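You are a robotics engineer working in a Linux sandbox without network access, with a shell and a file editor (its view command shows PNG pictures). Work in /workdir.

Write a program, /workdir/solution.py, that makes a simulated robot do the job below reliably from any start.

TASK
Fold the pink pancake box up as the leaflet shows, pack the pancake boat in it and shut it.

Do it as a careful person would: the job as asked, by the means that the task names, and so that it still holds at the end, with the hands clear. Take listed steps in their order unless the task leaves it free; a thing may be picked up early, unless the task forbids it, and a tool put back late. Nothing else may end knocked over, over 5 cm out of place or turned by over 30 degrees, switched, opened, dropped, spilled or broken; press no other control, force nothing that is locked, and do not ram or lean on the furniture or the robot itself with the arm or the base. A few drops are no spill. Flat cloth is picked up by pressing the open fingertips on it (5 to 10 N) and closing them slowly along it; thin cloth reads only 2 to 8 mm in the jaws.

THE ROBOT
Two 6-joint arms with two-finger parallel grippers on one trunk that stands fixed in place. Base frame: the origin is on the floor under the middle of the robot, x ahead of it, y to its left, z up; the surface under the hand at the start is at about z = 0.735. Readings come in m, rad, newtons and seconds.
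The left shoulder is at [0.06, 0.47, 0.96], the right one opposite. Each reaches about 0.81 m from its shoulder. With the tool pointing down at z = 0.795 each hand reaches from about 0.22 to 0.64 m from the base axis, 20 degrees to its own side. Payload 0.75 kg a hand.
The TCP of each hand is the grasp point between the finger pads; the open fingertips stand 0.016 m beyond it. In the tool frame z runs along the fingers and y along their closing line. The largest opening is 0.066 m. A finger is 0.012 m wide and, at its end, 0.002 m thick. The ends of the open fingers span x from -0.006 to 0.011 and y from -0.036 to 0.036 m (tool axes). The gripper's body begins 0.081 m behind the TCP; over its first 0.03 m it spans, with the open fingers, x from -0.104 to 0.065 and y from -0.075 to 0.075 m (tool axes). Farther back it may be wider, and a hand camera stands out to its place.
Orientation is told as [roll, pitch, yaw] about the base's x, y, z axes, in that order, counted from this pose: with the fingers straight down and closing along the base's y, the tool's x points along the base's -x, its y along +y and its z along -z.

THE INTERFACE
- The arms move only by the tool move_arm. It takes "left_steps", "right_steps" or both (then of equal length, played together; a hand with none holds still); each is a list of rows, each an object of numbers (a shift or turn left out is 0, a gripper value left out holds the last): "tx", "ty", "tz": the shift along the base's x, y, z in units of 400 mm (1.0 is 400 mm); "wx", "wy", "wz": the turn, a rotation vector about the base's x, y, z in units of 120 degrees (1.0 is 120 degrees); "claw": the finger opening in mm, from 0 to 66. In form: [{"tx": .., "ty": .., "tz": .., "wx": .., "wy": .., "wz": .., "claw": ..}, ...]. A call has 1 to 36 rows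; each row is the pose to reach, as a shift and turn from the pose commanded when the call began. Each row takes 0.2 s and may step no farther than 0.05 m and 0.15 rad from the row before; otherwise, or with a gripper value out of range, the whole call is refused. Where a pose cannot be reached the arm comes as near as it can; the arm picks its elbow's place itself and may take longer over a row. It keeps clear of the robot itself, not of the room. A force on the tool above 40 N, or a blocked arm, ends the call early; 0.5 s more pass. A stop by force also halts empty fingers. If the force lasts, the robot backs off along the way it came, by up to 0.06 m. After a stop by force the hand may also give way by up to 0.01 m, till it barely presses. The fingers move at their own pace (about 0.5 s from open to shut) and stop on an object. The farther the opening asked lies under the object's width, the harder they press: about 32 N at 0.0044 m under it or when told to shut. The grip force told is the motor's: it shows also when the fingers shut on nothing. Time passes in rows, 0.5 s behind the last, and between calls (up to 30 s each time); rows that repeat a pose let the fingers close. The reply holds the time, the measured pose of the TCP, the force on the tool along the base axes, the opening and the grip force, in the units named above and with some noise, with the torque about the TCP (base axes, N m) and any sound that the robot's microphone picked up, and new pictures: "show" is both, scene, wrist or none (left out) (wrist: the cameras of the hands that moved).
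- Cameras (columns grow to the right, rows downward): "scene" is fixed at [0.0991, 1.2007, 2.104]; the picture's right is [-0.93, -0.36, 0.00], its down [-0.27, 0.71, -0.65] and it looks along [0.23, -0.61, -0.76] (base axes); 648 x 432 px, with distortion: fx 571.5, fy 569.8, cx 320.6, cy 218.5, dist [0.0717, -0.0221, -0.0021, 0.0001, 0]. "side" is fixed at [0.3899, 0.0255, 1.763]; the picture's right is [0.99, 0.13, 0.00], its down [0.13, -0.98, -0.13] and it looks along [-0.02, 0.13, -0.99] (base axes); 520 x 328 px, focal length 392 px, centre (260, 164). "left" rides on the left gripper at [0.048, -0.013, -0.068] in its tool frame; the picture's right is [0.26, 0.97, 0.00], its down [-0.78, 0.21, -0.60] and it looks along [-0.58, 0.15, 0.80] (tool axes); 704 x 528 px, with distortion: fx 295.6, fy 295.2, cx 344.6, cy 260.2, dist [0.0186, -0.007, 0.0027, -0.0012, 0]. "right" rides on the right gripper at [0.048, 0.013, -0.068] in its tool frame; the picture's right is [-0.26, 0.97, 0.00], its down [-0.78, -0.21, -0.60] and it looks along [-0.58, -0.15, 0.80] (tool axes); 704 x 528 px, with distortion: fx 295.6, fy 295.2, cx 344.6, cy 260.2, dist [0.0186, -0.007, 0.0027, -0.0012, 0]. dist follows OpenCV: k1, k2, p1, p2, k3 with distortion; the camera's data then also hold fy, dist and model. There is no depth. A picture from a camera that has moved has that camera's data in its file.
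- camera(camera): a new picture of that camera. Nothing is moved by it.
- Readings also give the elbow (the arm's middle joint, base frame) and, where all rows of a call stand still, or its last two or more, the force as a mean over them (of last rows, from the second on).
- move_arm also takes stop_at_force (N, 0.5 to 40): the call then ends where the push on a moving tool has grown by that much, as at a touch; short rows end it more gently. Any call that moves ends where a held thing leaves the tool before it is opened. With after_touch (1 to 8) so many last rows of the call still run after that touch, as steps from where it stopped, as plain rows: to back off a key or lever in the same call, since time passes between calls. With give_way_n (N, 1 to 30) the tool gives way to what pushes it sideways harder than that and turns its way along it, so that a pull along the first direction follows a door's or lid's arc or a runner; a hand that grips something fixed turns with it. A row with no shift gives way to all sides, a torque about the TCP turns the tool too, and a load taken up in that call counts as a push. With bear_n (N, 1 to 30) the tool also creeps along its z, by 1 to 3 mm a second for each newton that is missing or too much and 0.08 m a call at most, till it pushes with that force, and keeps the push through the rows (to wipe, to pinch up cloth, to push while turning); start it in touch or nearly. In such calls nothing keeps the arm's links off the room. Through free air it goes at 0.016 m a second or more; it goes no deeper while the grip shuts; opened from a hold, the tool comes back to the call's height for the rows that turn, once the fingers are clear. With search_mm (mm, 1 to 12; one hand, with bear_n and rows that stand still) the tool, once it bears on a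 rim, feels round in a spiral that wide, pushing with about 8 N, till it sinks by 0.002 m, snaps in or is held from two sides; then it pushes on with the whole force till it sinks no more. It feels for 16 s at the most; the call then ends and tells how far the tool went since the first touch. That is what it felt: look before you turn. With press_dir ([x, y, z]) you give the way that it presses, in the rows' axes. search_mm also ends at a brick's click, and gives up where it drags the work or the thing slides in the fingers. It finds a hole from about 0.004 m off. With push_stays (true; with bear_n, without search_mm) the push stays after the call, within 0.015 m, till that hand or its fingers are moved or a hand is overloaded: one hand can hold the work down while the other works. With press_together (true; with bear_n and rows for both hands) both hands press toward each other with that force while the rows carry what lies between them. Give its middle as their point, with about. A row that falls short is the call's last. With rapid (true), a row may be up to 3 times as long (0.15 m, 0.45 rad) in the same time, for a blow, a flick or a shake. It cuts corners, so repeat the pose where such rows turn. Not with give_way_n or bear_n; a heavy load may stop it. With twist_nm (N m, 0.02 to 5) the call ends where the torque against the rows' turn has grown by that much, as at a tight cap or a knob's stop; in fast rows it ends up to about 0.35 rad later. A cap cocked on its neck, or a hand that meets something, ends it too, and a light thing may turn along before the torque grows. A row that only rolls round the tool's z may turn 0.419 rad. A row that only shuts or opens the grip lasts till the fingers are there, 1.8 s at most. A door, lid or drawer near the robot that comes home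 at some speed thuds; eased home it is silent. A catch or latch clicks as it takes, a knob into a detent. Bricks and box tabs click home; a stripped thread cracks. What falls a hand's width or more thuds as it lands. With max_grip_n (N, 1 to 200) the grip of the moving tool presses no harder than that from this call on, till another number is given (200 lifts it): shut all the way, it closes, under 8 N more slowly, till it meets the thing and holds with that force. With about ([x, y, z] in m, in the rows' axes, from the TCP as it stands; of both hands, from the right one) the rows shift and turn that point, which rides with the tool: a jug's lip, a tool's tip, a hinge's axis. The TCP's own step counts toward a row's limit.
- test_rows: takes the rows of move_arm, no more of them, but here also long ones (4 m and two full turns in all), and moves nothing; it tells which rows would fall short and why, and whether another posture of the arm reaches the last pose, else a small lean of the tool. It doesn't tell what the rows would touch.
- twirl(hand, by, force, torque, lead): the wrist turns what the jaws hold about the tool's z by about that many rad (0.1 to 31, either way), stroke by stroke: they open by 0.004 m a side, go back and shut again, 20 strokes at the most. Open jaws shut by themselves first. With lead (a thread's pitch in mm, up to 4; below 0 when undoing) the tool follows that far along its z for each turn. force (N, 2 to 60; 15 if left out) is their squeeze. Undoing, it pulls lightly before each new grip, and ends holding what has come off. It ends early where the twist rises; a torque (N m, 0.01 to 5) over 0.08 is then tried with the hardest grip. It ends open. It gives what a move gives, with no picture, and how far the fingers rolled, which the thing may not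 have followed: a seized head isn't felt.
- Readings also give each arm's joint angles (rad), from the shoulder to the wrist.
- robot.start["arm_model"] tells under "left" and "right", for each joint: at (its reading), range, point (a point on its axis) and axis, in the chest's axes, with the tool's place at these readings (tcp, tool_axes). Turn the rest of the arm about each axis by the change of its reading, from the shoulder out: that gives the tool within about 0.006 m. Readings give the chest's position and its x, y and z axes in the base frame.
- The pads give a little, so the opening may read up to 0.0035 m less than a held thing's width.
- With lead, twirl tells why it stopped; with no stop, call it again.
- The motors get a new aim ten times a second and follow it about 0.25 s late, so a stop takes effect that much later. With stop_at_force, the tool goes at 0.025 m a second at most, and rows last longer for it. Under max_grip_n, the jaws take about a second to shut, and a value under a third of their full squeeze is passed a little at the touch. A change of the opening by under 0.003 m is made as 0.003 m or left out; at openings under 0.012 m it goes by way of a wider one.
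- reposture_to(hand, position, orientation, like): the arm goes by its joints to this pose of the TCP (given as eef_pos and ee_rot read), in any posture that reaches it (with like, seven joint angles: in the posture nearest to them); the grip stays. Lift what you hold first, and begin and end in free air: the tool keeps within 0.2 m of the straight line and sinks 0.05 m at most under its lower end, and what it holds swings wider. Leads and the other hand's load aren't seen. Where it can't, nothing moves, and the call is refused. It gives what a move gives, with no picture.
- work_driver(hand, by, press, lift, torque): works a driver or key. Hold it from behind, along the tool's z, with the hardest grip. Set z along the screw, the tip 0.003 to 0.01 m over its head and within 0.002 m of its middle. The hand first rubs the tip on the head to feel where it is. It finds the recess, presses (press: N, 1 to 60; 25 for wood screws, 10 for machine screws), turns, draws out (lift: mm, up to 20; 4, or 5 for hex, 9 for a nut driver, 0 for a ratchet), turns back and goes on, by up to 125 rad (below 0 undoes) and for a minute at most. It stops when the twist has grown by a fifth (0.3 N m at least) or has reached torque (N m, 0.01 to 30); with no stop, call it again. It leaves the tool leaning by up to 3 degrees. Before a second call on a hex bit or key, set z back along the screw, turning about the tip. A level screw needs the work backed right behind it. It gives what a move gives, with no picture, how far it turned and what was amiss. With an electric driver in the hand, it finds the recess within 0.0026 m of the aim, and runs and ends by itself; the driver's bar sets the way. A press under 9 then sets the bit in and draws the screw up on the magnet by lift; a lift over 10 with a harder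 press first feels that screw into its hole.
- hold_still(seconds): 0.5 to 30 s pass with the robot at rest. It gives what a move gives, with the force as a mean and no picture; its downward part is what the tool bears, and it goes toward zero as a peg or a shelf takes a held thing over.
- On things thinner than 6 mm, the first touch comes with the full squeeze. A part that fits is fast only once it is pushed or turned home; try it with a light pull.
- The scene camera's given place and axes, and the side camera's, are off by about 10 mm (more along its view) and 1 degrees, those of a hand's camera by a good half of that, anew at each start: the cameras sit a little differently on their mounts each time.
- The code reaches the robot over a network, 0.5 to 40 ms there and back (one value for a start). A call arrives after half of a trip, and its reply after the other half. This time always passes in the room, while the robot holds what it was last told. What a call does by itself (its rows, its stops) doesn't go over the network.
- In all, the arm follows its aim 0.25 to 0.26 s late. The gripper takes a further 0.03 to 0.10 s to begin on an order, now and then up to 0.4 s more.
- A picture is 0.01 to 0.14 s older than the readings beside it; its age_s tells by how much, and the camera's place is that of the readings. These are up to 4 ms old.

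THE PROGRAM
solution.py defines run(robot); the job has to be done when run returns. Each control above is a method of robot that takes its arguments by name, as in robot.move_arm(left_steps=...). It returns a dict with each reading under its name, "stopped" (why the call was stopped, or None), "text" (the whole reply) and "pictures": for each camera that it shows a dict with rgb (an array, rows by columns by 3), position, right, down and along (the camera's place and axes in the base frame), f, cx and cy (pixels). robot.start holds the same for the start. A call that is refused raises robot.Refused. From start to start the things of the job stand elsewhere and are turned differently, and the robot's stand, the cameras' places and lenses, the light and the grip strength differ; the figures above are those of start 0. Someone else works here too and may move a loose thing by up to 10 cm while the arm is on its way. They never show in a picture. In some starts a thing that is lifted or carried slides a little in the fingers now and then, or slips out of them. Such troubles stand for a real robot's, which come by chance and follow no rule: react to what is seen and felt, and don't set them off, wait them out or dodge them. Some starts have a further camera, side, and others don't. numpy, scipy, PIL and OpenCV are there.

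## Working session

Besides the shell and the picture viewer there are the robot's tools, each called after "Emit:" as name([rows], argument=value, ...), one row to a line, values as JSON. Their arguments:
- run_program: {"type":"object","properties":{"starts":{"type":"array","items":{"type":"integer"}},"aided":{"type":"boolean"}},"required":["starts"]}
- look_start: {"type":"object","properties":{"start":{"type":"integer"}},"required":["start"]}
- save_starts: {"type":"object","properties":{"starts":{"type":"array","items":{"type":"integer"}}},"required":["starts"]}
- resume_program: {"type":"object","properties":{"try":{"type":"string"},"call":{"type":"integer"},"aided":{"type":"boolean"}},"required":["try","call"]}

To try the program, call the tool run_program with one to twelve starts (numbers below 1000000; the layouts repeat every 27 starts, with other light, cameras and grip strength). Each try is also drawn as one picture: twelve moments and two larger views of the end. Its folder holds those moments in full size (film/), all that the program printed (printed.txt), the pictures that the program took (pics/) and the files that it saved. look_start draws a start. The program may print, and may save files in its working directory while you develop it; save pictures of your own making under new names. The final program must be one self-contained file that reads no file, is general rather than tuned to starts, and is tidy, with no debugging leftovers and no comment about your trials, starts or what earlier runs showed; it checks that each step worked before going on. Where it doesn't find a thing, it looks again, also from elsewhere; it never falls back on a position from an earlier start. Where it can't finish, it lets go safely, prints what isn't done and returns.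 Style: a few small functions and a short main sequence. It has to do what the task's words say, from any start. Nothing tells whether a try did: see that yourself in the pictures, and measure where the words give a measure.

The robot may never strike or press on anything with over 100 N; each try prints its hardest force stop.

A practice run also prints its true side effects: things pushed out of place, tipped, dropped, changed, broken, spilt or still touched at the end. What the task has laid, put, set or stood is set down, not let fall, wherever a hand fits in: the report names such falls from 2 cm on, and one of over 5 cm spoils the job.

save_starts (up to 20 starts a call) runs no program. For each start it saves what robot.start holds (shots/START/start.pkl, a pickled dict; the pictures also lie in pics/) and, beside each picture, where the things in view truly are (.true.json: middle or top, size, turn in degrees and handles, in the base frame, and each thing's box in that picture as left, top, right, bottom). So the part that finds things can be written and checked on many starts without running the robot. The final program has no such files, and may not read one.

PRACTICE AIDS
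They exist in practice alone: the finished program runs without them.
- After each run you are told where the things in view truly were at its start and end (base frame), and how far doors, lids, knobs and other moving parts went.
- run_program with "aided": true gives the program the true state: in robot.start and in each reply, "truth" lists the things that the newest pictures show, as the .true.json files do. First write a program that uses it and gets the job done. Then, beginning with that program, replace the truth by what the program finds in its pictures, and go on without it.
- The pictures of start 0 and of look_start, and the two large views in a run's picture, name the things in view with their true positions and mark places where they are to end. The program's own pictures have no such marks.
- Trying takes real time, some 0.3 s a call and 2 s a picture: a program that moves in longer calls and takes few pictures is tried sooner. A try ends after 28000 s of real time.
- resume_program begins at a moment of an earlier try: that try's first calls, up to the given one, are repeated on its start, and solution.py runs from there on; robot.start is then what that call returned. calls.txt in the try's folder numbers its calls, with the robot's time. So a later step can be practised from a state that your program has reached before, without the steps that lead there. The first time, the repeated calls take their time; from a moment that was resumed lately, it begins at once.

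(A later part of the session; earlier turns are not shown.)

```bash
cd /workdir; cat prog/d_fold.py prog/e_lid.py
```

```text
# ---------------------------------------------------------------- folding the tray

class Crease:
    """A level crease through (u, v); its flap reaches `length` toward the heading `out`. Stiffness is in N m / rad."""

    def __init__(self, u, v, out, length, stiffness, claw=50, spin=0, lean=25, skew=0):
        self.point, self.out, self.length, self.stiffness = np.array([u, v, 1.0]), out, length, stiffness
        self.claw, self.spin, self.lean, self.toward = claw, spin, lean, out + skew

    def along(self, angle):
        return heading(self.out) * np.cos(np.radians(angle)) + UP * np.sin(np.radians(angle))

    def spring(self, radius, angle):
        """The force that holds the flap at this angle."""
        return self.stiffness / MM * min(np.radians(angle), 0.42 * np.radians(angle) + 0.1) / radius * self.along(angle + 90)

    def pad(self, radius, angle, lean, claw=None):
        """Pose with the tip of the outer finger on the flap."""
        pose = hand(*(self.point + radius * self.along(angle)), self.spin, lean, self.toward)
        return finger(pose, np.sign(pose[:3, 1] @ self.along(0)), claw or self.claw)

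    def under(self, radius, angle, push=(0, 0, 0)):
        """Waypoint with that finger behind the flap; the other one closes up as the flap goes over."""
        claw = np.interp(angle, [60, 130], [self.claw, 24])
        return at(self.pad(radius, angle, self.lean + angle / 12, claw), push, claw)


def prise(rig, arm, crease):
    """Bear on a flat flap's cut edge with one fingertip and lift it until the crease takes a set."""
    def edge(off, angle):
        return crease.pad(crease.length + off, angle, 5)

    def bear(angle):
        return at(edge(-1, angle), -8 * crease.along(angle) + min(1.5, angle / 12) * crease.along(angle + 90))
    travel(rig, arm, raised(edge(5, 0), 6), crease.claw)
    touch = [at(raised(edge(5, 0), -1), -3 * UP), at(raised(edge(-1, 0), -1), -2 * UP - 3 * crease.along(0))]
    work(rig, arm, touch + [bear(a) for a in range(0, 43, 3)] + [bear(42)] * 5, 2)
    work(rig, arm, [edge(1, 42), edge(9, 37)], 4)


def overfold(rig, arm, crease, top):
    """With a finger under a flap, lay it over and hold it there, so that it springs back to upright."""
    def bend(angle):
        depth, ahead = np.interp(angle, [30, 90], [18, 11]), np.interp(angle, [30, 80], [32, 0])
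        return crease.under(crease.length - depth, angle, crease.spring(crease.length - 11, angle + ahead))
    work(rig, arm, [bend(a) for a in range(20, 129, 12)], 6)
    work(rig, arm, [bend(a) for a in np.linspace(132, top, 6)], 2)
    rig.wait(8)
    work(rig, arm, [crease.under(crease.length - 11, a) for a in range(top - 15, 60, -15)] + [crease.under(crease.length + 20, 65)], 10)


def fold_back_ear(rig, arm):
    other, ear = rig.other(arm), Crease(82, 95 * arm.side, 90 * arm.side, 54.5, 0.06)
    hold(rig, other, finger(hand(82, -68 * arm.side, 3.3), arm.side, 56), claw=56)
    if rig.angles.get(arm.name + " back ear", 0) < 12:
        prise(rig, arm, ear)
    travel(rig, arm, ear.pad(65.5, 20, 26), ear.claw)
    work(rig, arm, [ear.under(60.5, 5), ear.under(49.5, 6)], 6)
    overfold(rig, arm, ear, 166)
    leave(rig, other)


def bend_back(rig, arm):
    """Take the back wall by its standing ear and crease it, so that it stays off the table."""
    def grip(angle):
        return about([0, -1, 0], [59, 0, 1.5], angle) @ mirrored(arm, 89, 95, 36.5, 0, 28, 0)
    other, wall = rig.other(arm), Crease(59, 0, 0, 58, 0.5)
    hold(rig, other, mirrored(other, -10, 30, 4, 0, 30, 90))
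    travel(rig, arm, shift(v=-7 * arm.side) @ grip(0), 50)
    work(rig, arm, [at(grip(0), claw=20)], 4)
    rig.grip(arm, 0)
    check_pinch(arm)
    work(rig, arm, [at(grip(a), 0.9 * norm(wall.spring(46, a + 12)) * wall.along(a + 140)) for a in range(10, 83, 8)], 5)
    rig.wait(8)
    work(rig, arm, [grip(a) for a in (72, 60, 48)], 6)
    let_go(rig, arm, 30, 45)
    leave(rig, other)


def fold_front(rig, arm):
    """Rock the blank on its back crease, slip a finger under the front wall, pin the floor and lay the wall over."""
    def press(u, z):
        return mirrored(other, u, 15, z, 90, 25, 100)

    def rocker(change):
        return press(*(back.point + 48 * back.along(rig.angles["back"] + change) + 2.5 * UP)[::2])
    other, back = rig.other(arm), Crease(59, 0, 0, 58, 0.5)
    front = Crease(-59, 45 * arm.side, 180, 57.8, 0.36, claw=64, spin=-90 * arm.side, lean=22, skew=-25 * arm.side)
    travel(rig, arm, front.pad(64, 14, 12), front.claw)
    if rig.angles.get("front", 0) < 25:
        travel(rig, other, rocker(20), 0)
        work(rig, other, [rocker(-13)], 4)
        work(rig, arm, [front.pad(55, 17, 18), front.under(43, 15)], 4)
        work(rig, other, [rocker(10), press(22, 35)], 8)
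    hold(rig, other, press(22, 4), 19, 0, min(85, other.goal[2, 3] / MM))
    overfold(rig, arm, front, 153)
    leave(rig, other)


def fold_front_ear(rig, arm):
    """Hold the front wall leaning out, lead its ear round with one finger and squeeze it against the wall."""
    def peg(angle, claw):
        u, v, _ = (-59, 95, 0) + 32 * heading(90 - angle)
        return at(about([0, 1, 0], [-59, 0, 1.5], -7) @ mirrored(arm, u - claw / 2, v - 4, 34, -90, np.interp(angle, [-60, 90], [10, 28]), 90), claw=claw)
    other = rig.other(arm)
    grip = mirrored(other, -59, 52, 32, -90, 28, 90)
    pinch(rig, other, grip, 36)
    bring_back(rig, other)
    work(rig, other, [at(about([0, 1, 0], [-59, 0, 1.5], -8) @ grip, -10 * UP)], 3)
    inspect(rig, {"front": 82})
    travel(rig, arm, peg(-95, 0)[0], 0)
    work(rig, arm, [peg(a, np.clip(a + 30, 0, 48)) for a in range(-80, 121, 20)], 6)
    work(rig, arm, [peg(135, 30), peg(150, 20), peg(165, 10)], 3)
    rig.wait(7)
    work(rig, arm, [peg(150, 24), peg(120, 44), peg(95, 50), peg(65, 50)], 8)
    leave(rig, arm)
    let_go(rig, other)


def hold_back(rig, arm):
    """Take the back wall by its ear, stand it up and bear down on it."""
    def grip(angle):
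        return about([0, -1, 0], [59, 0, 1.5], angle - 90) @ mirrored(arm, 19, 95, 31.5, -180, 38, 180)
    rest = rig.angles["back"]
    travel(rig, arm, shift(v=-5 * arm.side) @ grip(rest), 50, 95)
    work(rig, arm, [at(grip(rest), claw=20)], 4)
    rig.grip(arm, 0)
    check_pinch(arm)
    bring_back(rig, arm)
    work(rig, arm, [at(grip(a), -np.interp(a, [30, 60, 90], [4, 13, 17]) * UP) for a in np.linspace(rest, 90, 9)], 4)


def upright(arm, v, z, lean=0, claw=0):
    """Waypoint for the side wall with the inner fingertip at (v, z); the hand leans away from the lid."""
    pose = about([0, 1, 0], [-25, 0, z], -14) @ mirrored(arm, -25, v, z, 0, lean, 90)
    return at(finger(pose, -arm.side, claw), claw=claw)


def hold_side(rig, arm):
    """Pinch a finished side wall and bear down on it."""
    pose = upright(arm, 95, 25)[0]
    pinch(rig, arm, pose, 30, 70)
    bring_back(rig, arm)
    work(rig, arm, [at(pose, -15 * UP)], 3)


def lift_side(rig, arm):
    """Prise up the flap's end, reach under it and bend the whole flap off the table."""
    side = Crease(-10, 98.2 * arm.side, 90 * arm.side, 120, 0.13)
    prise(rig, arm, Crease(-10, 160 * arm.side, 90 * arm.side, 58.5, 0.06))
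    arc = [at(side.pad(np.interp(a, [0, 60], [110, 92]), a, 35), side.spring(100, a)) for a in range(8, 65, 8)]
    work(rig, arm, [side.pad(135, 8, 30), side.pad(128, 2, 30), side.pad(110, 2, 30), *arc], 6)
    rig.wait(3)
    work(rig, arm, [side.pad(95, 45, 35), side.pad(100, 25, 35), side.pad(150, 20, 35)], 10)


ROLL = [(175, 66, 50, 66), (150, 78, 55, 66), (125, 90, 55, 66), (98, 95, 55, 66), (75, 97, 55, 66), (58, 88, 50, 66),
        (50, 72, 38, 63.5), (48, 60, 26, 58), (54, 48, 12, 47), (61, 38, 3, 39), (66, 27, 0, 34), (68, 20, 0, 32), (71, 14, 0, 29)]


def roll_side(rig, arm):
    """Stand the outer wall up, roll the inner wall down over the ears and ease its tabs into the slots."""
    travel(rig, arm, upright(arm, 215, 66, 50, 66)[0], 66)
    work(rig, arm, [upright(arm, *step) for step in ROLL], 5)
    work(rig, arm, [upright(arm, 82, 14, 0, 18), upright(arm, 88, 14, 0, 12)], 3)
    rig.grip(arm, 0)
    work(rig, arm, [at(upright(arm, 94, 14)[0], -4 * UP)], 2)
    rig.grip(arm, 0, max_grip_n=7)
    rig.wait(1)
    rig.grip(arm, 14, max_grip_n=200)
    let_go(rig, arm, 24, 58)


def press_tabs(rig, arm):
    top = upright(arm, 92.5, 61)[0]
    travel(rig, arm, raised(top, 7), 0, 70)
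    work(rig, arm, [at(top, -15 * UP)], 2)
    work(rig, arm, [top, raised(top, 15)], 5)


def side_angles(arm, wall, rim, lining):
    return {arm.name + " wall": wall, arm.name + " rim": rim, arm.name + " lining": lining}


def fold_side(rig, arm):
    other = rig.other(arm)
    if rig.angles.get(other.name + " wall", 0) > 75:
        hold_side(rig, other)
    else:
        hold_back(rig, other)
    inspect(rig, {"back": 90})
    if rig.angles.get(arm.name + " wall", 0) < 15:
        lift_side(rig, arm)
        inspect(rig, side_angles(arm, 25, 4, 14))
    if min(rig.angles[arm.name + " wall"] - 15, rig.angles["back"] - 80) < 0:
        raise Mishap(f"the {arm.name} flap or the back wall is not raised")
    clicks = rig.clicks
    roll_side(rig, arm)
    press_tabs(rig, arm)
    if rig.clicks == clicks:
        raise Mishap(f"the {arm.name} tabs did not click")
    let_go(rig, other, 30, 42)
    rig.angles.update({"front": 90, arm.name + " front ear": 90, arm.name + " back ear": 90})


# ---------------------------------------------------------------- the boat

PARK = flat(480, -260, 90)
GRIP_HEIGHT = 10


def find_boat(rig, arm):
    for x, y in ((400, -215), (400, -330), (380, -100), (300, -250)):
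        rig.move({arm: route(arm, hand(x, y, 260, 0, 10, 220), 66, 260)})
        boat = spot_boat(rig.look(arm))
        if boat is not None:
            return boat
    raise Unfinished("the boat is not to be seen")


def grip_on(arm, boat):
    """The hand's pose on the boat, in the boat's frame: it leans along the boat as far as the arm's reach needs."""
    for lean in (0, 12, -12, 22, -22, 30, -30):
        grip = hand(0, 0, GRIP_HEIGHT, 0, lean, 0)
        if arm.reaches(boat @ grip) and arm.reaches(boat @ shift(-25, 0, 50) @ grip):
            return grip
    raise Unfinished("the boat is out of reach")


def take_boat(rig, arm, boat):
    """Look at the boat from close by and grip it lightly across its middle; gives its pose and the grip."""
    for _ in range(4):
        grip = grip_on(arm, boat)
        rig.move({arm: route(arm, boat @ shift(-25, 0, 50) @ grip, 66, 60)})
        seen = spot_boat(rig.look(arm))
        seen = find_boat(rig, arm) if seen is None else min(seen, seen @ flat(0, 0, 180), key=lambda T: norm(gap(T, boat)[1]))
        steady, boat = near(seen, boat, 12, 6), seen
        if steady:
            rig.move({arm: [raised(boat @ grip, 38)]})
            rig.settle(arm)
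            rig.move({arm: [boat @ grip]}, 8)
            rig.settle(arm)
            rig.grip(arm, 0, max_grip_n=5)
            rig.wait(1)
            check_boat(arm)
            return boat, grip
    raise Mishap("the boat does not stay where it was seen")


def check_boat(arm):
    if not 42 < arm.width < 58:
        raise Mishap("the boat is not in the hand")
    arm.holding = True


def carry(rig, arm, boat, grip, places):
    """Lead the boat through places and set it down at the last; if the way is blocked, bring it back."""
    try:
        rig.move({arm: [place @ grip for place in places[:-1]]}, 15)
        rig.settle(arm)
        check_boat(arm)
        rig.move({arm: [places[-1] @ grip]}, 5)
    except Mishap:
        if 42 < arm.width < 58:
            height = arm.goal[2, 3] / MM
            rig.move({arm: [lifted(places[1] @ grip, height), lifted(boat @ grip, height), boat @ grip]}, 10)
        raise
    rig.settle(arm)
    rig.grip(arm, 58, max_grip_n=200)


def park_boat(rig, arm):
    """Set the boat aside, so that the blank has room."""
    for _ in range(4):
        boat = find_boat(rig, arm)
        if near(boat, PARK, 20, 25):
            return
        try:
            boat, grip = take_boat(rig, arm, boat)
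            carry(rig, arm, boat, grip, [raised(boat, 15), raised(blend(boat, PARK, 0.5), 15), raised(PARK, 15), PARK])
            leave(rig, arm)
        except Mishap as mishap:
            recover(rig, mishap)
    raise Unfinished("the boat is in the blank's way")


def pack(rig, arm):
    """Carry the boat in from the side, leaning away from the lid, and check that it stands in the box."""
    def over(u, v, z):
        return rig.box @ hand(u, v, z, 90, 12, 180) @ inv(hand(0, 0, GRIP_HEIGHT))
    boat, grip = take_boat(rig, arm, find_boat(rig, arm))
    way = [raised(boat, 15), over(-10, -265, 32), over(-10, -210, 32), over(-5, -200, 88), over(3, -3, 88), over(13, -3, 60), over(13, -3, 18.5)]
    carry(rig, arm, boat, grip, way)
    rig.move({arm: [over(13, -3, 45) @ grip, over(0, -30, 100) @ grip]}, 12)
    seen = spot_boat(rig.look(arm), CARD)
    rig.move({arm: [over(-30, -150, 120) @ grip]})
    if seen is None or norm(gap(seen, rig.box)[0]) > 30 * MM:
        raise Mishap("the boat is not in the box")


# ---------------------------------------------------------------- the lid

def lid_frame(angle):
    """Turns what is given for the upright lid to where it is when shut by `angle`."""
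    return about([0, -1, 0], [59, 0, 59.6], angle)


def tuck_frame(lid, angle):
    return lid_frame(lid) @ about([0, -1, 0], [59, 0, 174.3], angle)


def set_lid_back(rig, arm):
    """Bend the lid back, so that the hand has room over the box."""
    def touch(angle):
        return mirrored(arm, *(lid_frame(angle) @ shift(52, 50, 163))[:3, 3] / MM, 0, 28, 170)
    hold_side(rig, rig.other(arm))
    inspect(rig)
    travel(rig, arm, touch(12), 0, 150)
    work(rig, arm, [touch(-10), touch(-25), at(touch(-45), [2, 0, -1])], 6)
    rig.wait(5)
    work(rig, arm, [touch(-15), touch(12)], 10)
    let_go(rig, rig.other(arm), 30)


def tuck_wings(rig, _):
    """Pinch both wings, swing them in and lower the lid until the side walls hold them."""
    def grip(arm, angle, lid):
        return lid_frame(lid) @ about(arm.side * UP, [59, 86.9 * arm.side, 0], angle) @ mirrored(arm, 59, 114, 139, -90, 12, 90)

    def first(arm):
        return grip(arm, rig.angles.get(arm.name + " wing", 0), rig.angles["lid"])

    def away(arm):
        pose = grip(arm, 91, 55)
        return [at(pose, claw=14), pose] + [shift(v=v * arm.side) @ pose @ shift(z=-30) for v in (12, 70)]
    for arm in rig.arms:
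        travel(rig, arm, first(arm) @ shift(z=-30), 60, 170)
    both(rig, lambda arm: [first(arm), at(first(arm), claw=0), first(arm), first(arm)], 10)
    for arm in rig.arms:
        check_pinch(arm)
    both(rig, lambda arm: [at(grip(arm, np.interp(k, [0, 6], [rig.angles.get(arm.name + " wing", 0), 91]), np.interp(k, [0, 4], [rig.angles["lid"], 0])), -4 * UP) for k in range(7)], 8)
    both(rig, lambda arm: [at(grip(arm, 91, a), -4 * UP) for a in range(5, 56, 5)], 6)
    rig.wait(4)
    both(rig, away, 10)


def crease_tuck(rig, arm):
    """Pinch the tuck flap from the side and bend it over."""
    def grip(lid, angle):
        return tuck_frame(lid, angle) @ mirrored(arm, 59, 70, 200, 90, 90, 90)
    lid, tuck = rig.angles["lid"], rig.angles.get("tuck", 0)
    rig.move({arm: placed(rig, [mirrored(arm, -40, 180, 150, 20, 10, 90), at(grip(lid, tuck) @ shift(z=-45), claw=50)])})
    rig.settle(arm)
    work(rig, arm, [grip(lid, tuck)], 10)
    rig.grip(arm, 0)
    check_pinch(arm)
    work(rig, arm, [grip(np.interp(k, [0, 3], [lid, 42]), np.interp(k, [0, 6], [tuck, 88])) for k in range(7)], 8)
    rig.wait(6)
    work(rig, arm, [grip(42, 70), grip(42, 52)], 8)
    let_go(rig, arm, 16, 45)
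    rig.move({arm: placed(rig, [mirrored(arm, -30, 160, 190, -20, 30, 90)])})


def astride(arm, lid, tuck, on_tuck, on_lid, force=0):
    """Waypoint with one fingertip on the outside of the tuck flap and one on the lid, so far from their crease."""
    tips = [(tuck_frame(lid, tuck) @ shift(60.5, 20 * arm.side, 174.3 + on_tuck))[:3, 3], (lid_frame(lid) @ shift(60.5, 20 * arm.side, 174.3 - on_lid))[:3, 3]]
    y, middle = unit(tips[1] - tips[0]), (tips[0] + tips[1]) / 2
    x = np.cross(y, heading(90 * arm.side))
    z = -np.sign(x[2]) * x * np.cos(np.radians(25)) - heading(90 * arm.side) * np.sin(np.radians(25))
    y = y * -np.sign(np.cross(y, z)[2])
    return at(frame(np.transpose([np.cross(y, z), y, z]), middle), -force * UP, min(66, norm(tips[1] - tips[0]) / MM))


def lower_lid(rig, arm):
    """Take lid and tuck flap between the fingers, lower the flap behind the front wall and press the lid home."""
    def press(lid, force):
        spot = (lid_frame(lid) @ shift(61, 20 * arm.side, 146))[:3, 3]
        pose = frame(p=spot) @ about([0, 1, 0], [0, 0, 0], -8) @ mirrored(arm, 0, 0, 0, -90, 20, 90)
        return at(finger(pose, np.sign(pose[0, 1]), 60), -force * UP, 60)
    lid = np.clip(rig.angles["lid"] + 3, 35, 55)
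    above = raised(astride(arm, lid, 50, 38, 25)[0], 25)
    travel(rig, arm, above, 66, 190)
    work(rig, arm, [astride(arm, lid, 50, 38, 25), astride(arm, lid + 1, 70, 38, 28, 4), astride(arm, lid + 3, 85, 38, 30, 6)], 5)
    work(rig, arm, [astride(arm, lid + 4, 100, 38, 30, 6), astride(arm, lid + 5, 122, 36, 30, 6)], 4)
    work(rig, arm, [astride(arm, a, 122, 36, 30, 5) for a in np.linspace(lid + 10, 72, 4)], 8)
    work(rig, arm, [astride(arm, 73, 112, 30, 30, 4), astride(arm, 74, 104, 22, 28, 3), astride(arm, 75, 85, 18, 28, 3)], 5)
    work(rig, arm, [press(76, 3), press(90, 5), press(90, 12)], 4)
    rig.wait(10)
    leave(rig, arm, 120)


def shut(rig, arm):
    other = rig.other(arm)
    hold(rig, other, mirrored(other, 10, 94.5, 62, 0, 38, 90))
    inspect(rig)
    if rig.angles.get("tuck", 0) < 30:
        crease_tuck(rig, arm)
        inspect(rig, {"lid": 39, "tuck": 50})
    lower_lid(rig, arm)
    leave(rig, other, 120)
```

```bash
cd /workdir; cat prog/f_main.py prog/z_dev.py prog/b_see.py
```

```text
# ---------------------------------------------------------------- the job

def recover(rig, reason):
    print("Letting go:", reason)
    for arm in sorted(rig.arms, key=lambda arm: (arm.holding, -arm.push[2])):
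        rig.grip(arm, arm.claw, max_grip_n=200)
        let_go(rig, arm, min(66, arm.width + 24))


def achieve(rig, step, arm, expected, slack=20):
    """Do a step until the pictures show each `expected` angle reached, but for `slack`."""
    for _ in range(3):
        try:
            step(rig, arm)
            smooth = True
        except Mishap as mishap:
            recover(rig, mishap)
            smooth = False
        inspect(rig, expected)
        if smooth and all(abs(rig.angles[name] - angle) < slack for name, angle in expected.items()):
            return
    raise Unfinished(f"{step.__name__.replace('_', ' ')} failed three times")


def lay_out(rig):
    """Find the blank, clear the boat away and bring the blank to where both hands reach all of it."""
    for arm in rig.arms:
        rig.sync(arm)
        arm.relax()
    find_box(rig)
    calibrate(rig)
    park_boat(rig, rig.right)
    for _ in range(3):
        inspect(rig)
        slide(rig, FLAT_PLACE)
        if calibrate(rig) == len(CALIBRATION_VIEWS):
            return inspect(rig)
    raise Unfinished("the pictures of the blank do not agree")


def fold_tray(rig):
    left, right = rig.arms
    for arm in right, left:
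        achieve(rig, fold_back_ear, arm, {arm.name + " back ear": 103})
    achieve(rig, bend_back, left, {"back": 42}, 12)
    slide(rig, TRAY_PLACE)
    achieve(rig, fold_front, right, {"front": 96, "left front ear": -45, "right front ear": -45}, 60)
    for arm in right, left:
        achieve(rig, fold_front_ear, arm, {arm.name + " front ear": 101})
    for arm in right, left:
        achieve(rig, fold_side, arm, side_angles(arm, 90, 90, 90), 60)


def fill(rig):
    achieve(rig, set_lid_back, rig.left, {"lid": -17}, 8)
    achieve(rig, pack, rig.right, {})


def close(rig):
    achieve(rig, tuck_wings, None, {"lid": 30, "left wing": 84, "right wing": 84})
    achieve(rig, shut, rig.left, {"lid": 90, "tuck": 90}, 12)


def run(robot):
    rig, stages = Rig(robot), [lay_out, fold_tray, fill, close]
    try:
        while stages:
            stages[0](rig)
            stages.pop(0)
        print("The boat is packed and the box is shut.")
    except (Mishap, Unfinished, robot.Refused) as reason:
        print("Not done:", ", ".join(stage.__name__.replace("_", " ") for stage in stages))
        recover(rig, reason)


# ================================================================ DEV ONLY
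import pickle, os, time, traceback, sys
np.set_printoptions(suppress=True, linewidth=170)
D = dict(n=0, t=0, truth={}, W=None, step=0, skip=0, stop=99, shots=0)
NAME = {'outer wall': 'wall', 'wall top': 'rim', 'inner wall': 'lining', 'lid wing': 'wing', 'front wall': 'front', 'back wall': 'back', 'tuck flap': 'tuck'}
def short(n): return ''.join({'left':'L','right':'R','front':'f','back':'b','ear':'E','wall':'W','rim':'R','lining':'I','wing':'G'}.get(w, w) for w in n.split())
def say(*a):
    with open('log.txt', 'a') as f: f.write('#%d %ds ' % (D['n'], D['t']) + ' '.join(' '.join(map(str, a)).replace('[ ', '[').split()).replace('[ ', '[') + '\n')
class Spy:
    def __init__(s, robot): s.r = robot; s.start = robot.start; s.Refused = robot.Refused
    def __getattr__(s, k):
        f = getattr(s.r, k)
        def g(**kw):
            r = f(**kw); D['n'] += 1; D['t'] = r.get('t', D['t'])
            if k != 'camera': D['truth'] = {}; D['reply'] = {k: v for k, v in r.items() if k != 'pictures'}
            for t in r.get('truth', []): D['truth'][t['name']] = t
            for l in r['text'].split('\n'):
                if l.startswith('heard'): say('SOUND', l[:100])
            if r.get('stopped'): say('STOPPED', where(), str(r['stopped'])[:200])
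            for key in r:
                if 'out of reach' in key: say('REACH', where(), key[:150], r[key])
            return r
        return g
def where(): return '/'.join('%s:%d' % (f.name, f.lineno) for f in traceback.extract_stack() if f.name in STEPS)
def true_box():
    T = D['truth']; b = T.get('pink pancake box')
    if b is None: return None
    yaw = np.radians(b['yaw'] + 90); ys = []
    for n, s in (('left outer wall', 0), ('right outer wall', np.pi), ('front wall', -np.pi / 2), ('back wall', np.pi / 2)):
        t = T.get('pink pancake box ' + n)
        if t: ys.append((np.arctan2(t['axis'][1], t['axis'][0]) + s - yaw + np.pi) % (2 * np.pi) - np.pi)
    return flat(b['centre'][0] / MM, b['centre'][1] / MM, np.degrees(yaw + (np.mean(ys) if ys else 0)))
def true_angles():
    out = {}
    for n, t in D['truth'].items():
        if 'now' in t and n.startswith('pink'):
            n = n[17:]
            for a, b in NAME.items(): n = n.replace(a, b)
            out[n] = t['now']
    return out
def pose_text(T): return '%.0f,%.0f,%.1f' % (*T[:2, 3] / MM, yaw_of(T))
def report(rig, tag, expected=()):
    s, B, A = 'box ' + pose_text(rig.box), true_box(), true_angles()
    if B is not None and D['W'] is not None:
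        E = inv(D['W'] @ B) @ rig.box; s += ' err %.1f,%.1f,%.1f' % (*E[:2, 3] / MM, yaw_of(E))
        if D['truth']['pink pancake box']['tilt']: s += ' TILT %s' % D['truth']['pink pancake box']['tilt']
    last = D.setdefault('last', {})
    for n in PANELS:
        e, t = rig.angles.get(n, 0), A.get(n)
        if n in expected or (t is not None and (abs(e - t) > 8 or abs(t - last.get(n, 0)) > 8)):
            s += ' %s=%.0f' % (short(n), e) + ('' if t is None else '(%.0f)' % t)
        if t is not None: last[n] = t
    say(tag, s)
def state(rig, tag='', cams=('side',)):
    for c in cams: rig.robot.camera(camera=c if c in rig.robot.start['pictures'] or c != 'side' else 'scene')
    s, B = '', true_box()
    if B is not None and D['W'] is not None: s = 'moved ' + pose_text(inv(rig.box) @ D['W'] @ B) + ' t%s' % D['truth']['pink pancake box']['tilt']
    last = D.setdefault('last2', {})
    for n, t in true_angles().items():
        if abs(t - last.get(n, 0)) > 2: s += ' %s=%.0f' % (short(n), t); last[n] = t
    for a in rig.arms:
        R = rig.box[:3, :3].T
        s += ' |%s %s e%s F%s w%.1f' % (a.name[0], ((inv(rig.box) @ a.pose())[:3, 3] / MM).round().astype(int), (R @ gap(a.goal, a.pose())[0] / MM).round().astype(int), np.round(D['reply'][a.name + '_wrist_force']).astype(int), a.width)
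    say('  ' + tag, s)
_look, _agreement, _inspect, _calibrate, _add, _spot, _achieve, _slide, _recover, _park, _check = Rig.look, agreement, inspect, calibrate, Calibration.add, spot_boat, achieve, slide, recover, park_boat, check_boat
def look(s, arm):
    p = s.robot.camera(camera=arm.name)['pictures'][arm.name]; v = View(p, arm)
    v.raw = dict(p, rgb=cv2.imencode('.jpg', p['rgb'], [1, 97, cv2.IMWRITE_JPEG_SAMPLING_FACTOR, cv2.IMWRITE_JPEG_SAMPLING_FACTOR_444])[1], balance=arm.balance, camera=v.camera, q=v.q, width=v.width, arm=arm.name); return v
Rig.look = look
def agreement(views, box, angles):
    D['agree'], D['views'] = _agreement(views, box, angles), views; return D['agree']
def inspect(rig, expected=()):
    before = rig.box, dict(rig.angles); _inspect(rig, expected)
    report(rig, 'see[%s] %.2f' % (where().split('/')[-1].split(':')[0], D['agree']), expected); B = true_box()
    if B is not None and D['W'] is not None:
        pickle.dump(dict(views=[v.raw for v in D['views']], before=before, expected=expected, box=D['W'] @ B, angles={**D['last']}, got=(rig.box, rig.angles)), open('see%03d.pkl' % D['n'], 'wb'))
def add(s, view):
    c = _add(s, view); D['counts'].setdefault(s.arm.name, []).append(int(c)); return c
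Calibration.add = add
def calibrate(rig):
    D['counts'] = {}; r = _calibrate(rig); B = true_box()
    if B is not None: D['W'] = rig.box @ inv(B)
    say('cal', *D['counts'].values(), 'box', pose_text(rig.box), '' if B is None else 'true ' + pose_text(B)); return r
def spot_boat(view, floor=0):
    b, t = _spot(view, floor), D['truth'].get('pancake boat'); s = 'boat ' + ('None' if b is None else pose_text(b))
    if t and D['W'] is not None:
        T = D['W'] @ flat(t['centre'][0] / MM, t['centre'][1] / MM, t['yaw'])
        if b is not None: E = inv(b) @ T; s += ' err %.1f,%.1f,%.0f' % (*-E[:2, 3] / MM, (yaw_of(E) + 90) % 180 - 90)
        else: s += ' true ' + pose_text(T)
        if t['tilt']: s += ' TILT %s' % t['tilt']
    pickle.dump(dict(view=view.raw, floor=floor), open('boat%03d.pkl' % D['n'], 'wb')); say(s); return b
def check_boat(arm): say('boat width %.1f' % arm.width); _check(arm)
def recover(rig, reason): say('RECOVER', reason); _recover(rig, reason)
def counted(f):
    def g(rig, *a):
        if 'lay_out' in where(): return f(rig, *a)
        D['step'] += 1
        if D['step'] < D['skip']: return
        robot, rig.robot = rig.robot, None
        pickle.dump(dict(D={k: D[k] for k in ('n', 'W', 'step', 'last', 'stage')}, rig={k: v for k, v in rig.__dict__.items() if k not in ('arms', 'left', 'right')}, arms=[x.__dict__ for x in rig.arms]), open('step%d.pkl' % D['step'], 'wb')); rig.robot = robot
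        if D['step'] > D['stop']: raise SystemExit
        say('STEP', D['step'], getattr(a[0], '__name__', 'slide')); f(rig, *a)
    return g
achieve, slide = counted(_achieve), counted(_slide)
STEPS = 'lay_out calibrate drag slide park_boat take_boat carry pack prise overfold fold_back_ear bend_back lift_front fold_front fold_front_ear hold_back hold_side lift_side roll_side press_tabs fold_side set_lid_back tuck_wings crease_tuck lower_lid shut recover achieve'.split()
RESUME, STOP = None, 99
def run(robot):
    D['stop'] = STOP; stages = [lay_out, fold_tray, fill, close]
    if RESUME:
        d = pickle.load(open('/workdir/runs/%s/step%d.pkl' % RESUME, 'rb')); rig = Rig.__new__(Rig); rig.__dict__.update(d['rig'])
        rig.arms = rig.left, rig.right = Arm.__new__(Arm), Arm.__new__(Arm)
        for a, v in zip(rig.arms, d['arms']): a.holding = False; a.__dict__.update(v)
        rig.robot = Spy(robot); D.update(d['D']); D['skip'], D['step'] = D['step'], 0; stages = stages[1:]
    else: rig = Rig(Spy(robot))
    try:
        for stage in stages: D['stage'] = stage.__name__; stage(rig)
        say('DONE')
    except (Mishap, Unfinished, robot.Refused) as reason:
        say('FAILED', where(), reason); recover(rig, reason)
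    except SystemExit: say('STOP')
    except Exception: say('CRASH', traceback.format_exc()[-600:])

# ---------------------------------------------------------------- the box's shape

CARD = 3.0


def symmetric(points):
    return points + [(u, -v) for u, v in points[::-1]]


def panel_table():
    """The blank's panels: the one each hangs on, a point of its crease, the heading it reaches to, and its outline."""
    table = {"floor": (None, (0, 0), 0, symmetric([(-59, 98.2), (59, 98.2)])),
             "front": ("floor", (-59, 0), 180, symmetric([(-107, 4), (-116.8, 10.5), (-116.8, 95), (-59, 95)])),
             "back": ("floor", (59, 0), 0, symmetric([(59, 95), (117.1, 95)])),
             "lid": ("back", (117.1, 0), 0, symmetric([(117.1, 86.9), (231.8, 86.9)])),
             "tuck": ("lid", (231.8, 0), 0, symmetric([(231.8, 82.5), (260, 82.5), (272, 79.4), (280.4, 71), (283.5, 59.5)]))}
    ear = [(61.5, 95), (61.5, 145), (65, 149.5), (99, 149.5), (113, 124), (115, 95)]
    wing = [(120, 86.9), (121, 96), (128, 107), (142, 119), (168, 135.5), (207.5, 135.5), (225, 86.9)]
    for side, s in (("left ", 1), ("right ", -1)):
        for name, parent, outline in (("front ear", "front", [(-u, v) for u, v in ear]), ("back ear", "back", ear), ("wing", "lid", wing),
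                                      ("wall", "floor", [(-60, 98.2), (-60, 156.3), (60, 156.3), (60, 98.2)]),
                                      ("rim", side + "wall", [(-58, 156.3), (-58, 163.1), (58, 163.1), (58, 156.3)]),
                                      ("lining", side + "rim", [(-56, 163.1), (-53, 219.5), (53, 219.5), (56, 163.1)])):
            table[side + name] = (parent, (0, s * outline[0][1]), s * 90, [(u, s * v) for u, v in outline])
    return table


def dense(outline):
    """An outline as points about 12 mm apart, in m."""
    corners = np.array([(u, v, 0) for u, v in outline])
    return np.concatenate([np.linspace(a, b, 1 + int(norm(b - a) / 12), endpoint=False) for a, b in zip(corners, np.roll(corners, -1, 0))]) * MM


PANELS = {name: (parent, np.cross(heading(out), UP), (*point, CARD / 2), dense(outline)) for name, (parent, point, out, outline) in panel_table().items()}
CUT = [[(-116.8, 10.5), (-116.8, 95)], [(-115, 95), (-113, 124), (-99, 149.5), (-65, 149.5)],
       [(-56, 163), (-53, 218.5), (-43, 218.5)], [(-19, 218.5), (19, 218.5)], [(43, 218.5), (53, 218.5), (56, 163)],
       [(65, 149.5), (99, 149.5), (113, 124), (114.5, 104)], [(128, 107), (142, 119), (168, 135.5), (207.5, 135.5), (225, 87)],
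       [(233, 82.5), (260, 82.5), (272, 79.4), (280.4, 71), (283.5, 59.5), (283.5, 0)],
       [(20, 89), (42, 89)], [(-42, 89), (-20, 89)], [(42, 93.5), (20, 93.5)], [(-20, 93.5), (-42, 93.5)]]


def panel_poses(box, angles):
    poses = {None: box}
    for name, (parent, axis, point, _) in PANELS.items():
        poses[name] = poses[parent] @ about(axis, point, angles[name]) if name in angles else poses[parent]
    return {name: poses[name] for name in PANELS}


def blank_edges():
    """Points on the flat blank's cut edges, each with the way along the edge and the way out of the card."""
    rows = []
    for line in CUT:
        for a, b in zip(np.array(line[:-1]), np.array(line[1:])):
            n, t = max(1, int(norm(b - a) / 6)), unit(b - a)
            for k in range(n):
                u, v = a + (b - a) * (k + 0.5) / n
                rows += [[[u, s * v, CARD], [t[0], s * t[1], 0], [-t[1], s * t[0], 0]] for s in (1, -1)]
    return np.array(rows) * MM


def finger_edges(width):
    """The same for the fingers as their camera sees them, about the point between the tips."""
    rows, w = [], width / 2 - 0.2
    for s in (1, -1):
        for k in np.linspace(4, 35, 10):
            rows.append([[4.9 + 0.202 * k, s * (w + 2.3 + 0.433 * k), -k], [0.202, s * 0.433, -1], [1, s, 0]])
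            rows.append([[-4.9 - 0.359 * k, s * (w + 0.099 * k), -k], [-0.359, s * 0.099, -1], [-1, -s, 0]])
        rows += [[[x, s * w, 0], [1, 0, 0], [0, -s, 1]] for x in np.linspace(-3, 3, 6)]
    return np.array(rows) * MM


# ---------------------------------------------------------------- seeing

WOOD = np.array([1.33, 1.0, 0.63])


def white_balance(rgb):
    """Gains that give the table top its usual colour."""
    pixels = cv2.blur(rgb, (5, 5)).reshape(-1, 3) + 1.0
    pixels = pixels[pixels[:, 0] > np.percentile(pixels[:, 0], 45)]
    ratios = pixels / pixels[:, 1:2]
    return (WOOD / np.median(ratios[ratios[:, 2] < np.percentile(ratios[:, 2], 35)], 0)).astype(np.float32)


def ramp(x, low, high):
    return np.clip((x - low) / (high - low), 0, 1)


class View:
    """A hand camera's picture without lens distortion and colour cast. Dark grey may hide the box, so it tells nothing."""

    def __init__(self, picture, arm):
        self.K = np.array([[picture["f"], 0, picture["cx"]], [0, picture.get("fy", picture["f"]), picture["cy"]], [0, 0, 1]])
        straight = cv2.undistort(picture["rgb"], self.K, np.array(picture.get("dist", np.zeros(5)), float))
        self.rgb = cv2.GaussianBlur(straight.astype(np.float32), (0, 0), 0.8) * arm.balance + 1
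        self.camera, self.q, self.width = arm.pose() @ arm.mount, arm.q, arm.width
        r, g, b = cv2.split(self.rgb)
        coloured = ramp(r / g, 1.12, 1.2) * ramp(r, 55, 75)
        self.known = np.maximum(coloured, ramp(g, 115, 140))
        self.pink = coloured * ramp(b / g, 0.72, 0.92)

    def pixels(self, points):
        """Where points of the camera's frame show."""
        return (points @ self.K.T)[..., :2] / np.maximum(points[..., 2:], MM)

    def silhouette(self, poses):
        mask, seen_from = np.zeros(self.pink.shape, np.uint8), inv(self.camera)
        for name, pose in poses.items():
            T = seen_from @ pose
            points = apply(T, PANELS[name][3] + (T[:3, 2] @ T[:3, 3] < 0) * CARD * MM * UP)
            points = points[points[:, 2] > 25 * MM]
            if len(points) > 2:
                cv2.fillPoly(mask, [np.int32(self.pixels(points) * 16)], 1, shift=4)
        return mask

    def misfit(self, poses, size):
        """Card that is expected but not seen (+) or seen but not expected (-), in squares of `size` pixels."""
        wrong = self.known * self.silhouette(poses) - self.pink
        return cv2.GaussianBlur(cv2.resize(wrong, None, fx=1 / size, fy=1 / size, interpolation=cv2.INTER_AREA), (3, 3), 0).ravel()


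def align(views, model, spread, sizes=(16, 16, 16, 16, 8, 8, 4, 4)):
    """The unknowns (mm and degrees, each within about `spread` of zero) with which the model's panels best cover what is pink."""
    def misfit(x):
        poses = model(x)
        return np.concatenate([view.misfit(poses, size) for view in views])
    x, prior = np.zeros(len(spread)), np.diag(np.power(spread, -2.0))
    for size in sizes:
        J = np.stack([(misfit(x + d) - misfit(x - d)) * 2 / size for d in np.eye(len(x)) * size / 4], 1)
        x -= np.linalg.solve(J.T @ J * size / 3 + prior, J.T @ misfit(x) * size / 3 + prior @ x)
    return x


def agreement(views, box, angles):
    """The share of the box's silhouette that is pink."""
    poses = panel_poses(box, angles)
    masks = [view.silhouette(poses) for view in views]
    return sum(np.sum(m * v.pink) for m, v in zip(masks, views)) / max(10000, sum(np.sum(m * v.known) for m, v in zip(masks, views)))


def search_box(views, angles):
    """The place on the table at which most of the box looks pink."""
    points = np.concatenate([apply(pose, 0.7 * PANELS[name][3][::4] + 0.3 * PANELS[name][3].mean(0)) for name, pose in panel_poses(np.eye(4), angles).items()])
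    places = [flat(x, y, yaw) for x in range(200, 540, 20) for y in range(-240, 440, 20) for yaw in range(-90, 91, 10)]
    score = np.zeros(len(places))
    for view in views:
        votes, seen_from = 2 * view.pink - view.known, inv(view.camera)
        for k, place in enumerate(places):
            column, row = view.pixels(apply(seen_from @ place, points)).T
            score[k] += map_coordinates(votes, [row, column], order=0).sum()
    return places[score.argmax()]


def fit_box(views, box, angles, worked=()):
    """The box's pose and angles that agree best with the pictures; those of the creases just `worked` may be far off."""
    def unpack(x):
        return box @ flat(*x[:3]), {name: angle + change for (name, angle), change in zip(angles.items(), x[3:])}
    spread = [20, 20, 10] + [25 if name in worked else 4 for name in angles]
    return unpack(align(views, lambda x: panel_poses(*unpack(x)), spread))


def measure(views, box, before, expected):
    """The box's pose and angles after a step that may have brought creases to the `expected` angles, or not."""
    def cost(box, angles):
        poses = panel_poses(box, angles)
        return sum(np.sum(view.misfit(poses, 8) ** 2) for view in views) + 0.1 * sum(abs(angles[name] - expected[name]) for name in expected)

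    def fit(start):
        place, angles = fit_box(views, box, start, expected)
        for name in expected:
            angles = min([angles] + [{**angles, name: expected[name] + change} for change in range(-110, 61, 10)], key=lambda a: cost(place, a))
        return fit_box(views, place, angles, expected)
    starts = [{**before, **expected}] + [{**dict.fromkeys(expected, 0), **before}] * bool(expected)
    return min(map(fit, starts), key=lambda found: cost(*found))


def spot_boat(view, floor=0):
    """The boat's pose from its row of three cream blobs on orange pancakes, or None. It stands `floor` mm over the table."""
    x, y = np.meshgrid(np.arange(200, 760), np.arange(-520, 420), indexing="ij")
    plan = view.pixels(apply(inv(view.camera), np.stack([x, y, np.full(x.shape, floor + 33)], -1) * MM))
    r, g, b = cv2.split(cv2.remap(view.rgb, plan.astype(np.float32), None, cv2.INTER_LINEAR) + 1)
    orange = cv2.blur(np.float32((r > 1.37 * g) & (b < 0.75 * g)), (33, 33))
    _, _, stats, middles = cv2.connectedComponentsWithStats(np.uint8((b > 0.78 * g) & (r < 1.25 * g) & (g > 80)))
    blobs = [m[::-1] + (200, -520) for m, s in zip(middles, stats) if 130 < s[4] < 600 and orange[int(m[1]), int(m[0])] > 0.35]
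    for a in blobs:
        for c in blobs:
            middle = (a + c) / 2
            if a[1] < c[1] and 78 < norm(c - a) < 102 and any(norm(blob - middle) < 5 for blob in blobs):
                return flat(*middle, np.degrees(np.arctan2(*(c - a)[::-1])))
    return None


def match_edges(view, camera, edges, reach, contrast):
    """Search across each expected edge; gives the edge points that show, their pixels and normals."""
    points = edges[:, 0]
    spot, ahead, outside = (view.pixels(apply(inv(camera), p)) for p in (points, points + edges[:, 1], points + edges[:, 2]))
    normal = unit((ahead - spot)[:, ::-1] * (1, -1) + 1e-9)
    normal *= np.sign(np.sum(normal * (outside - spot), 1))[:, None]
    offsets = np.arange(-reach - 3, reach + 3.1, 0.5)
    line = spot[:, None] + normal[:, None] * offsets[:, None]
    colours = np.stack([map_coordinates(view.rgb[..., k], [line[..., 1], line[..., 0]], order=1, cval=np.nan) for k in range(3)], -1)
    slope = np.abs(colours[:, 5:-7] - colours[:, 7:-5]).max(-1)
    score = np.nan_to_num(slope * (contrast(colours[:, :-12], colours[:, 12:]) > 15))
    best, rows = np.clip(score.argmax(1), 1, score.shape[1] - 2), np.arange(len(points))
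    a, b, c = (slope[rows, best + k] for k in (-1, 0, 1))
    offset = offsets[6:-6][best] + np.clip(0.25 * (a - c) / np.minimum(a - 2 * b + c, -1e-6), -0.5, 0.5)
    seen = (score[rows, best] > 4) & np.isfinite(offset)
    return points[seen], (spot + normal * offset[:, None])[seen], normal[seen]


def card_step(inside, outside):
    r, g, b = np.moveaxis(inside, -1, 0)
    return (b - outside[..., 2]) * (b > 0.8 * g) * (r > 1.1 * g) * (r > 72) * (outside[..., 0] > 62)


def finger_step(inside, outside):
    return (outside[..., 0] - inside[..., 0]) * (inside.max(-1) < 122)


def edge_misfit(view, camera, match):
    points, pixels, normals = match
    return np.sum((view.pixels(apply(inv(camera), points)) - pixels) * normals, 1)


class Calibration:
    """Finds an arm's place, joint zeros and camera seat from pictures of the flat blank and the fingers."""
    SPREAD = np.r_[[0.03] * 2, 0.1, [0.03] * 3, [0.002, 0.01, 0.01, 0.03, 0.03, 0.04], [0.008] * 3, [0.005] * 3]

    def __init__(self, arm, box):
        self.arm, self.box, self.base, self.mount = arm, box, inv(box) @ arm.base, arm.mount
        self.x, self.views = np.r_[np.zeros(6), arm.zero, np.zeros(6)], []

    def unpack(self, x):
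        return twist(x[:6]) @ self.base, x[6:12], self.mount @ twist(x[12:])

    def cost(self, x, scale):
        base, zero, mount = self.unpack(x)
        parts = [(edge_misfit(view, base @ self.arm.chain(view.q + zero)[0] @ mount, card), edge_misfit(view, mount, fingers)) for view, card, fingers in self.views]
        r = np.concatenate(sum(parts, ())) / scale
        return np.r_[np.sign(r) * np.sqrt(np.log1p(r * r)) * 0.5, x / self.SPREAD]

    def add(self, view):
        """Take in a picture; gives how many edge points of it agree with the others."""
        def blank(x):
            return view.camera @ twist(np.r_[np.radians(x[:3]), x[3:] * MM]) @ inv(view.camera) @ self.box
        camera = inv(blank(align([view], lambda x: panel_poses(blank(x), {}), [4, 4, 4, 20, 20, 20], (32,) * 4 + (16, 16, 8, 8, 4)))) @ view.camera
        arm, edges = self.arm, blank_edges()
        self.views.append(None)
        for reach, scale in ((20, 20), (10, 4), (5, 1), (3, 0.5)):
            self.views[-1] = view, match_edges(view, camera, edges, min(reach, 6), card_step), match_edges(view, arm.mount, finger_edges(view.width), reach, finger_step)
            self.x = least_squares(self.cost, self.x, x_scale=self.SPREAD, max_nfev=12, args=(scale,)).x
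            base, arm.zero, arm.mount = self.unpack(self.x)
            arm.base = self.box @ base
            camera = inv(self.box) @ arm.pose() @ arm.mount
        arm.goal = arm.pose()
        return np.sum(np.abs(edge_misfit(view, camera, self.views[-1][1])) < 1)
```

```bash
cd /workdir; sed -n 1160,1168p solution.py; ls runs/052_start10 | head -40; tail -25 runs/052_start10/calls.txt | cut -c1-300; cat tmp/ik.py; cat tmp/dry.py
```

```text
            step(rig, arm)
            smooth = True
        except Mishap as mishap:
            recover(rig, mishap)
            smooth = False
        inspect(rig, expected)
        if smooth and all(abs(rig.angles[name] - angle) < slack for name, angle in expected.items()):
            return
    raise Unfinished(f"{step.__name__.replace('_', ' ')} failed three times")
boat348.pkl
boat350.pkl
boat362.pkl
calls.txt
film
film.png
log.txt
pics
printed.txt
see242.pkl
see252.pkl
see278.pkl
see287.pkl
see297.pkl
see322.pkl
see333.pkl
see346.pkl
see366.pkl
solution.py
step10.pkl
step11.pkl
step12.pkl
step8.pkl
step9.pkl
364 773.7 s move_arm
365 773.7 s camera
366 773.8 s camera
367 778.3 s move_arm
368 779.0 s move_arm
369 779.7 s move_arm
370 780.5 s move_arm
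371 783.9 s move_arm
372 784.6 s move_arm
373 785.3 s move_arm
374 786.1 s move_arm
375 789.4 s move_arm
376 793.7 s move_arm
377 798.7 s move_arm
378 803.2 s hold_still
379 806.6 s move_arm
380 810.3 s move_arm
381 811.1 s reposture_to
382 811.9 s reposture_to
383 813.4 s move_arm
384 816.0 s move_arm
385 817.5 s move_arm
386 819.2 s move_arm
387 819.9 s reposture_to
388 821.0 s reposture_to
import sys,pickle
for f in 'a_core b_see c_move d_fold e_lid f_main'.split(): exec(compile(open(f'/workdir/prog/{f}.py').read(),f,'exec'))
np.set_printoptions(suppress=True, linewidth=170)
class Fake: start=pickle.load(open('/workdir/shots/10/start.pkl','rb'))
rig=Rig(Fake); L,R=rig.arms
def show(arm,P,tag=''):
    q=arm.solve(inv(arm.base)@P,arm.q); w=apply(inv(arm.base)@P,[0,0,-.216])-arm.points[1]
    print(tag,None if q is None else np.degrees(q).round(),'reach %.0f'%(norm(w)/MM),arm.reaches(P))
"""Dry run with a fake robot: reach, limits, hand-hand, hand-stand, hand-box clearance. usage: dry.py starts..."""
import sys,pickle,os,json,glob,inspect as I
for f in 'a_core b_see c_move d_fold e_lid f_main'.split(): exec(compile(open(f'/workdir/prog/{f}.py').read(),f,'exec'))
PARTS=[((-38,-75,-125),(12,75,-90)),((-107,-21,-150),(-38,21,-105)),((12,-25,-110),(62,25,-75)),((-35,-30,-220),(25,30,-125)),((-25,-45,-90),(18,45,-55))]
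G=np.concatenate([np.stack(np.meshgrid(*[np.linspace(a,b,5) for a,b in zip(lo,hi)]),-1).reshape(-1,3) for lo,hi in PARTS])*MM
PN='rail housing camera wrist knuckle'.split(); INFO={}
def dist(p):
    d=[]
    for n,(lo,hi) in zip(PN,PARTS):
        o=np.maximum(np.array(lo)-p,p-np.array(hi)); e=np.where(o.max(1)>0,norm(np.maximum(o,0),axis=1),o.max(1)); d.append((e.min(),n,e.argmin()))
    m=min(d); INFO['last']=m[1:]; return m[0]
def where(): return '/'.join([f.function for f in I.stack(0) if f.filename[1]=='_' and f.function not in('move','achieve','run','travel','work','settle')][:2][::-1])
warn={}; S={}
def play(self,aims,**o):
    n=max(len(a) for a in aims.values()); w=where(); S['rows']+=n+3
    pts=np.concatenate([apply(T,PANELS[k][3]) for k,T in panel_poses(self.box,self.angles).items()])
    def note(k,v,lim,txt=''):
        if v<lim: warn[w,k]=min(warn.get((w,k),(999,)),(round(v),txt))
    for i in range(n):
        for arm,a in aims.items():
            arm.aim=a[min(i,len(a)-1)][0]; arm.q=arm.aim-arm.lag(arm.aim)-arm.trim; c=a[min(i,len(a)-1)][1]
            arm.width=c if c>0 else (48.5 if 'boat' in w or 'carry' in w else 1.8)
            P=arm.pose(); g=apply(P,G)/MM
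            note(arm.name[0]+' stand',np.maximum(g[:,0]-172,g[:,2]-125).min(),3); note(arm.name[0]+' table',g[:,2].min(),8)
            d=dist(apply(inv(P),pts)/MM); note(arm.name[0]+' box',d,6,INFO['last'][0]+'@'+str(np.int32(apply(inv(self.box),pts[INFO['last'][1]])/MM)))
            note(arm.name[0]+' reach',606-norm(apply(inv(arm.base)@P,[0,0,-.216])-arm.points[1])/MM,12); lim=np.degrees(np.minimum(arm.q-arm.limits[:,0],arm.limits[:,1]-arm.q)); note(arm.name[0]+' limit',lim.min(),6,'q%d'%(lim.argmin()+1))
        A,B=self.left.pose(),self.right.pose(); d=dist(apply(inv(A)@B,G)/MM); i=INFO['last']; note('hands',d,12,'L'+i[0]+'/R'+PN[i[1]//125]+'@'+str(np.int32(apply(inv(self.box)@B,G[i[1]])/MM))); d=dist(apply(inv(B)@A,G)/MM); i=INFO['last']; note('hands',d,12,'R'+i[0]+'/L'+PN[i[1]//125]+'@'+str(np.int32(apply(inv(self.box)@A,G[i[1]])/MM)))
    for arm,a in aims.items():
        r=arm.rows(a); P=np.array([[x[k] for k in('tx','ty','tz')] for x in r])*.4
        if len(P)>1 and norm(np.diff(P,axis=0),axis=1).max()>.05: note('LONG',0,1)
Rig.play=play; Rig.sync=lambda s,a:None; Rig.look=lambda s,a:None
def wait(s,t): S['rows']+=5*t
Rig.wait=wait
Arm.lag=lambda s,q:np.zeros(6); Arm.learn=lambda s,b:None
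Calibration.add=lambda s,v:100
def find_box(rig): rig.box=S['box']
def measure(views,box,angles,expected): return box,{**angles,**expected}
scan_angle=lambda v,b,a,n:a[n]; agreement=lambda *a:1
spot_boat=lambda v,floor=0:S['boat']
_carry,_drag,_press,_hb=carry,drag,press_tabs,hold_back
def carry(rig,arm,boat,grip,places): _carry(rig,arm,boat,grip,places); S['boat']=places[-1]
def drag(rig,goal): _drag(rig,goal); rig.box=goal
def press_tabs(rig,arm): rig.angles.update(side_angles(arm,90,90,90)); _press(rig,arm); rig.clicks+=2
def hold_back(rig,arm): _hb(rig,arm); rig.angles['back']=90
class Fake: Refused=KeyboardInterrupt
for s in map(int,sys.argv[1:]):
    r=Fake(); r.start=pickle.load(open(f'/workdir/shots/{s}/start.pkl','rb'))
    T={x['name']:x for f in glob.glob(f'/workdir/shots/{s}/pics/*.true.json') for x in json.load(open(f))['things']}
    b,o=T['pink pancake box'],T['pancake boat']
    S.update(rows=0,box=flat(*np.array(b['centre'][:2])/MM,b['yaw']+90),boat=flat(*np.array(o['centre'][:2])/MM,o['yaw']%180)); warn.clear()
    if os.environ.get('LAY'):
        try: lay_out(Rig(r))
        except (Mishap,Unfinished) as e: print('FAIL',e)
    else: run(r)
    print(s,'%ds'%(S['rows']/5),'; '.join(f'{w} {k} {v[0]} {v[1]}' for (w,k),v in warn.items()))
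```

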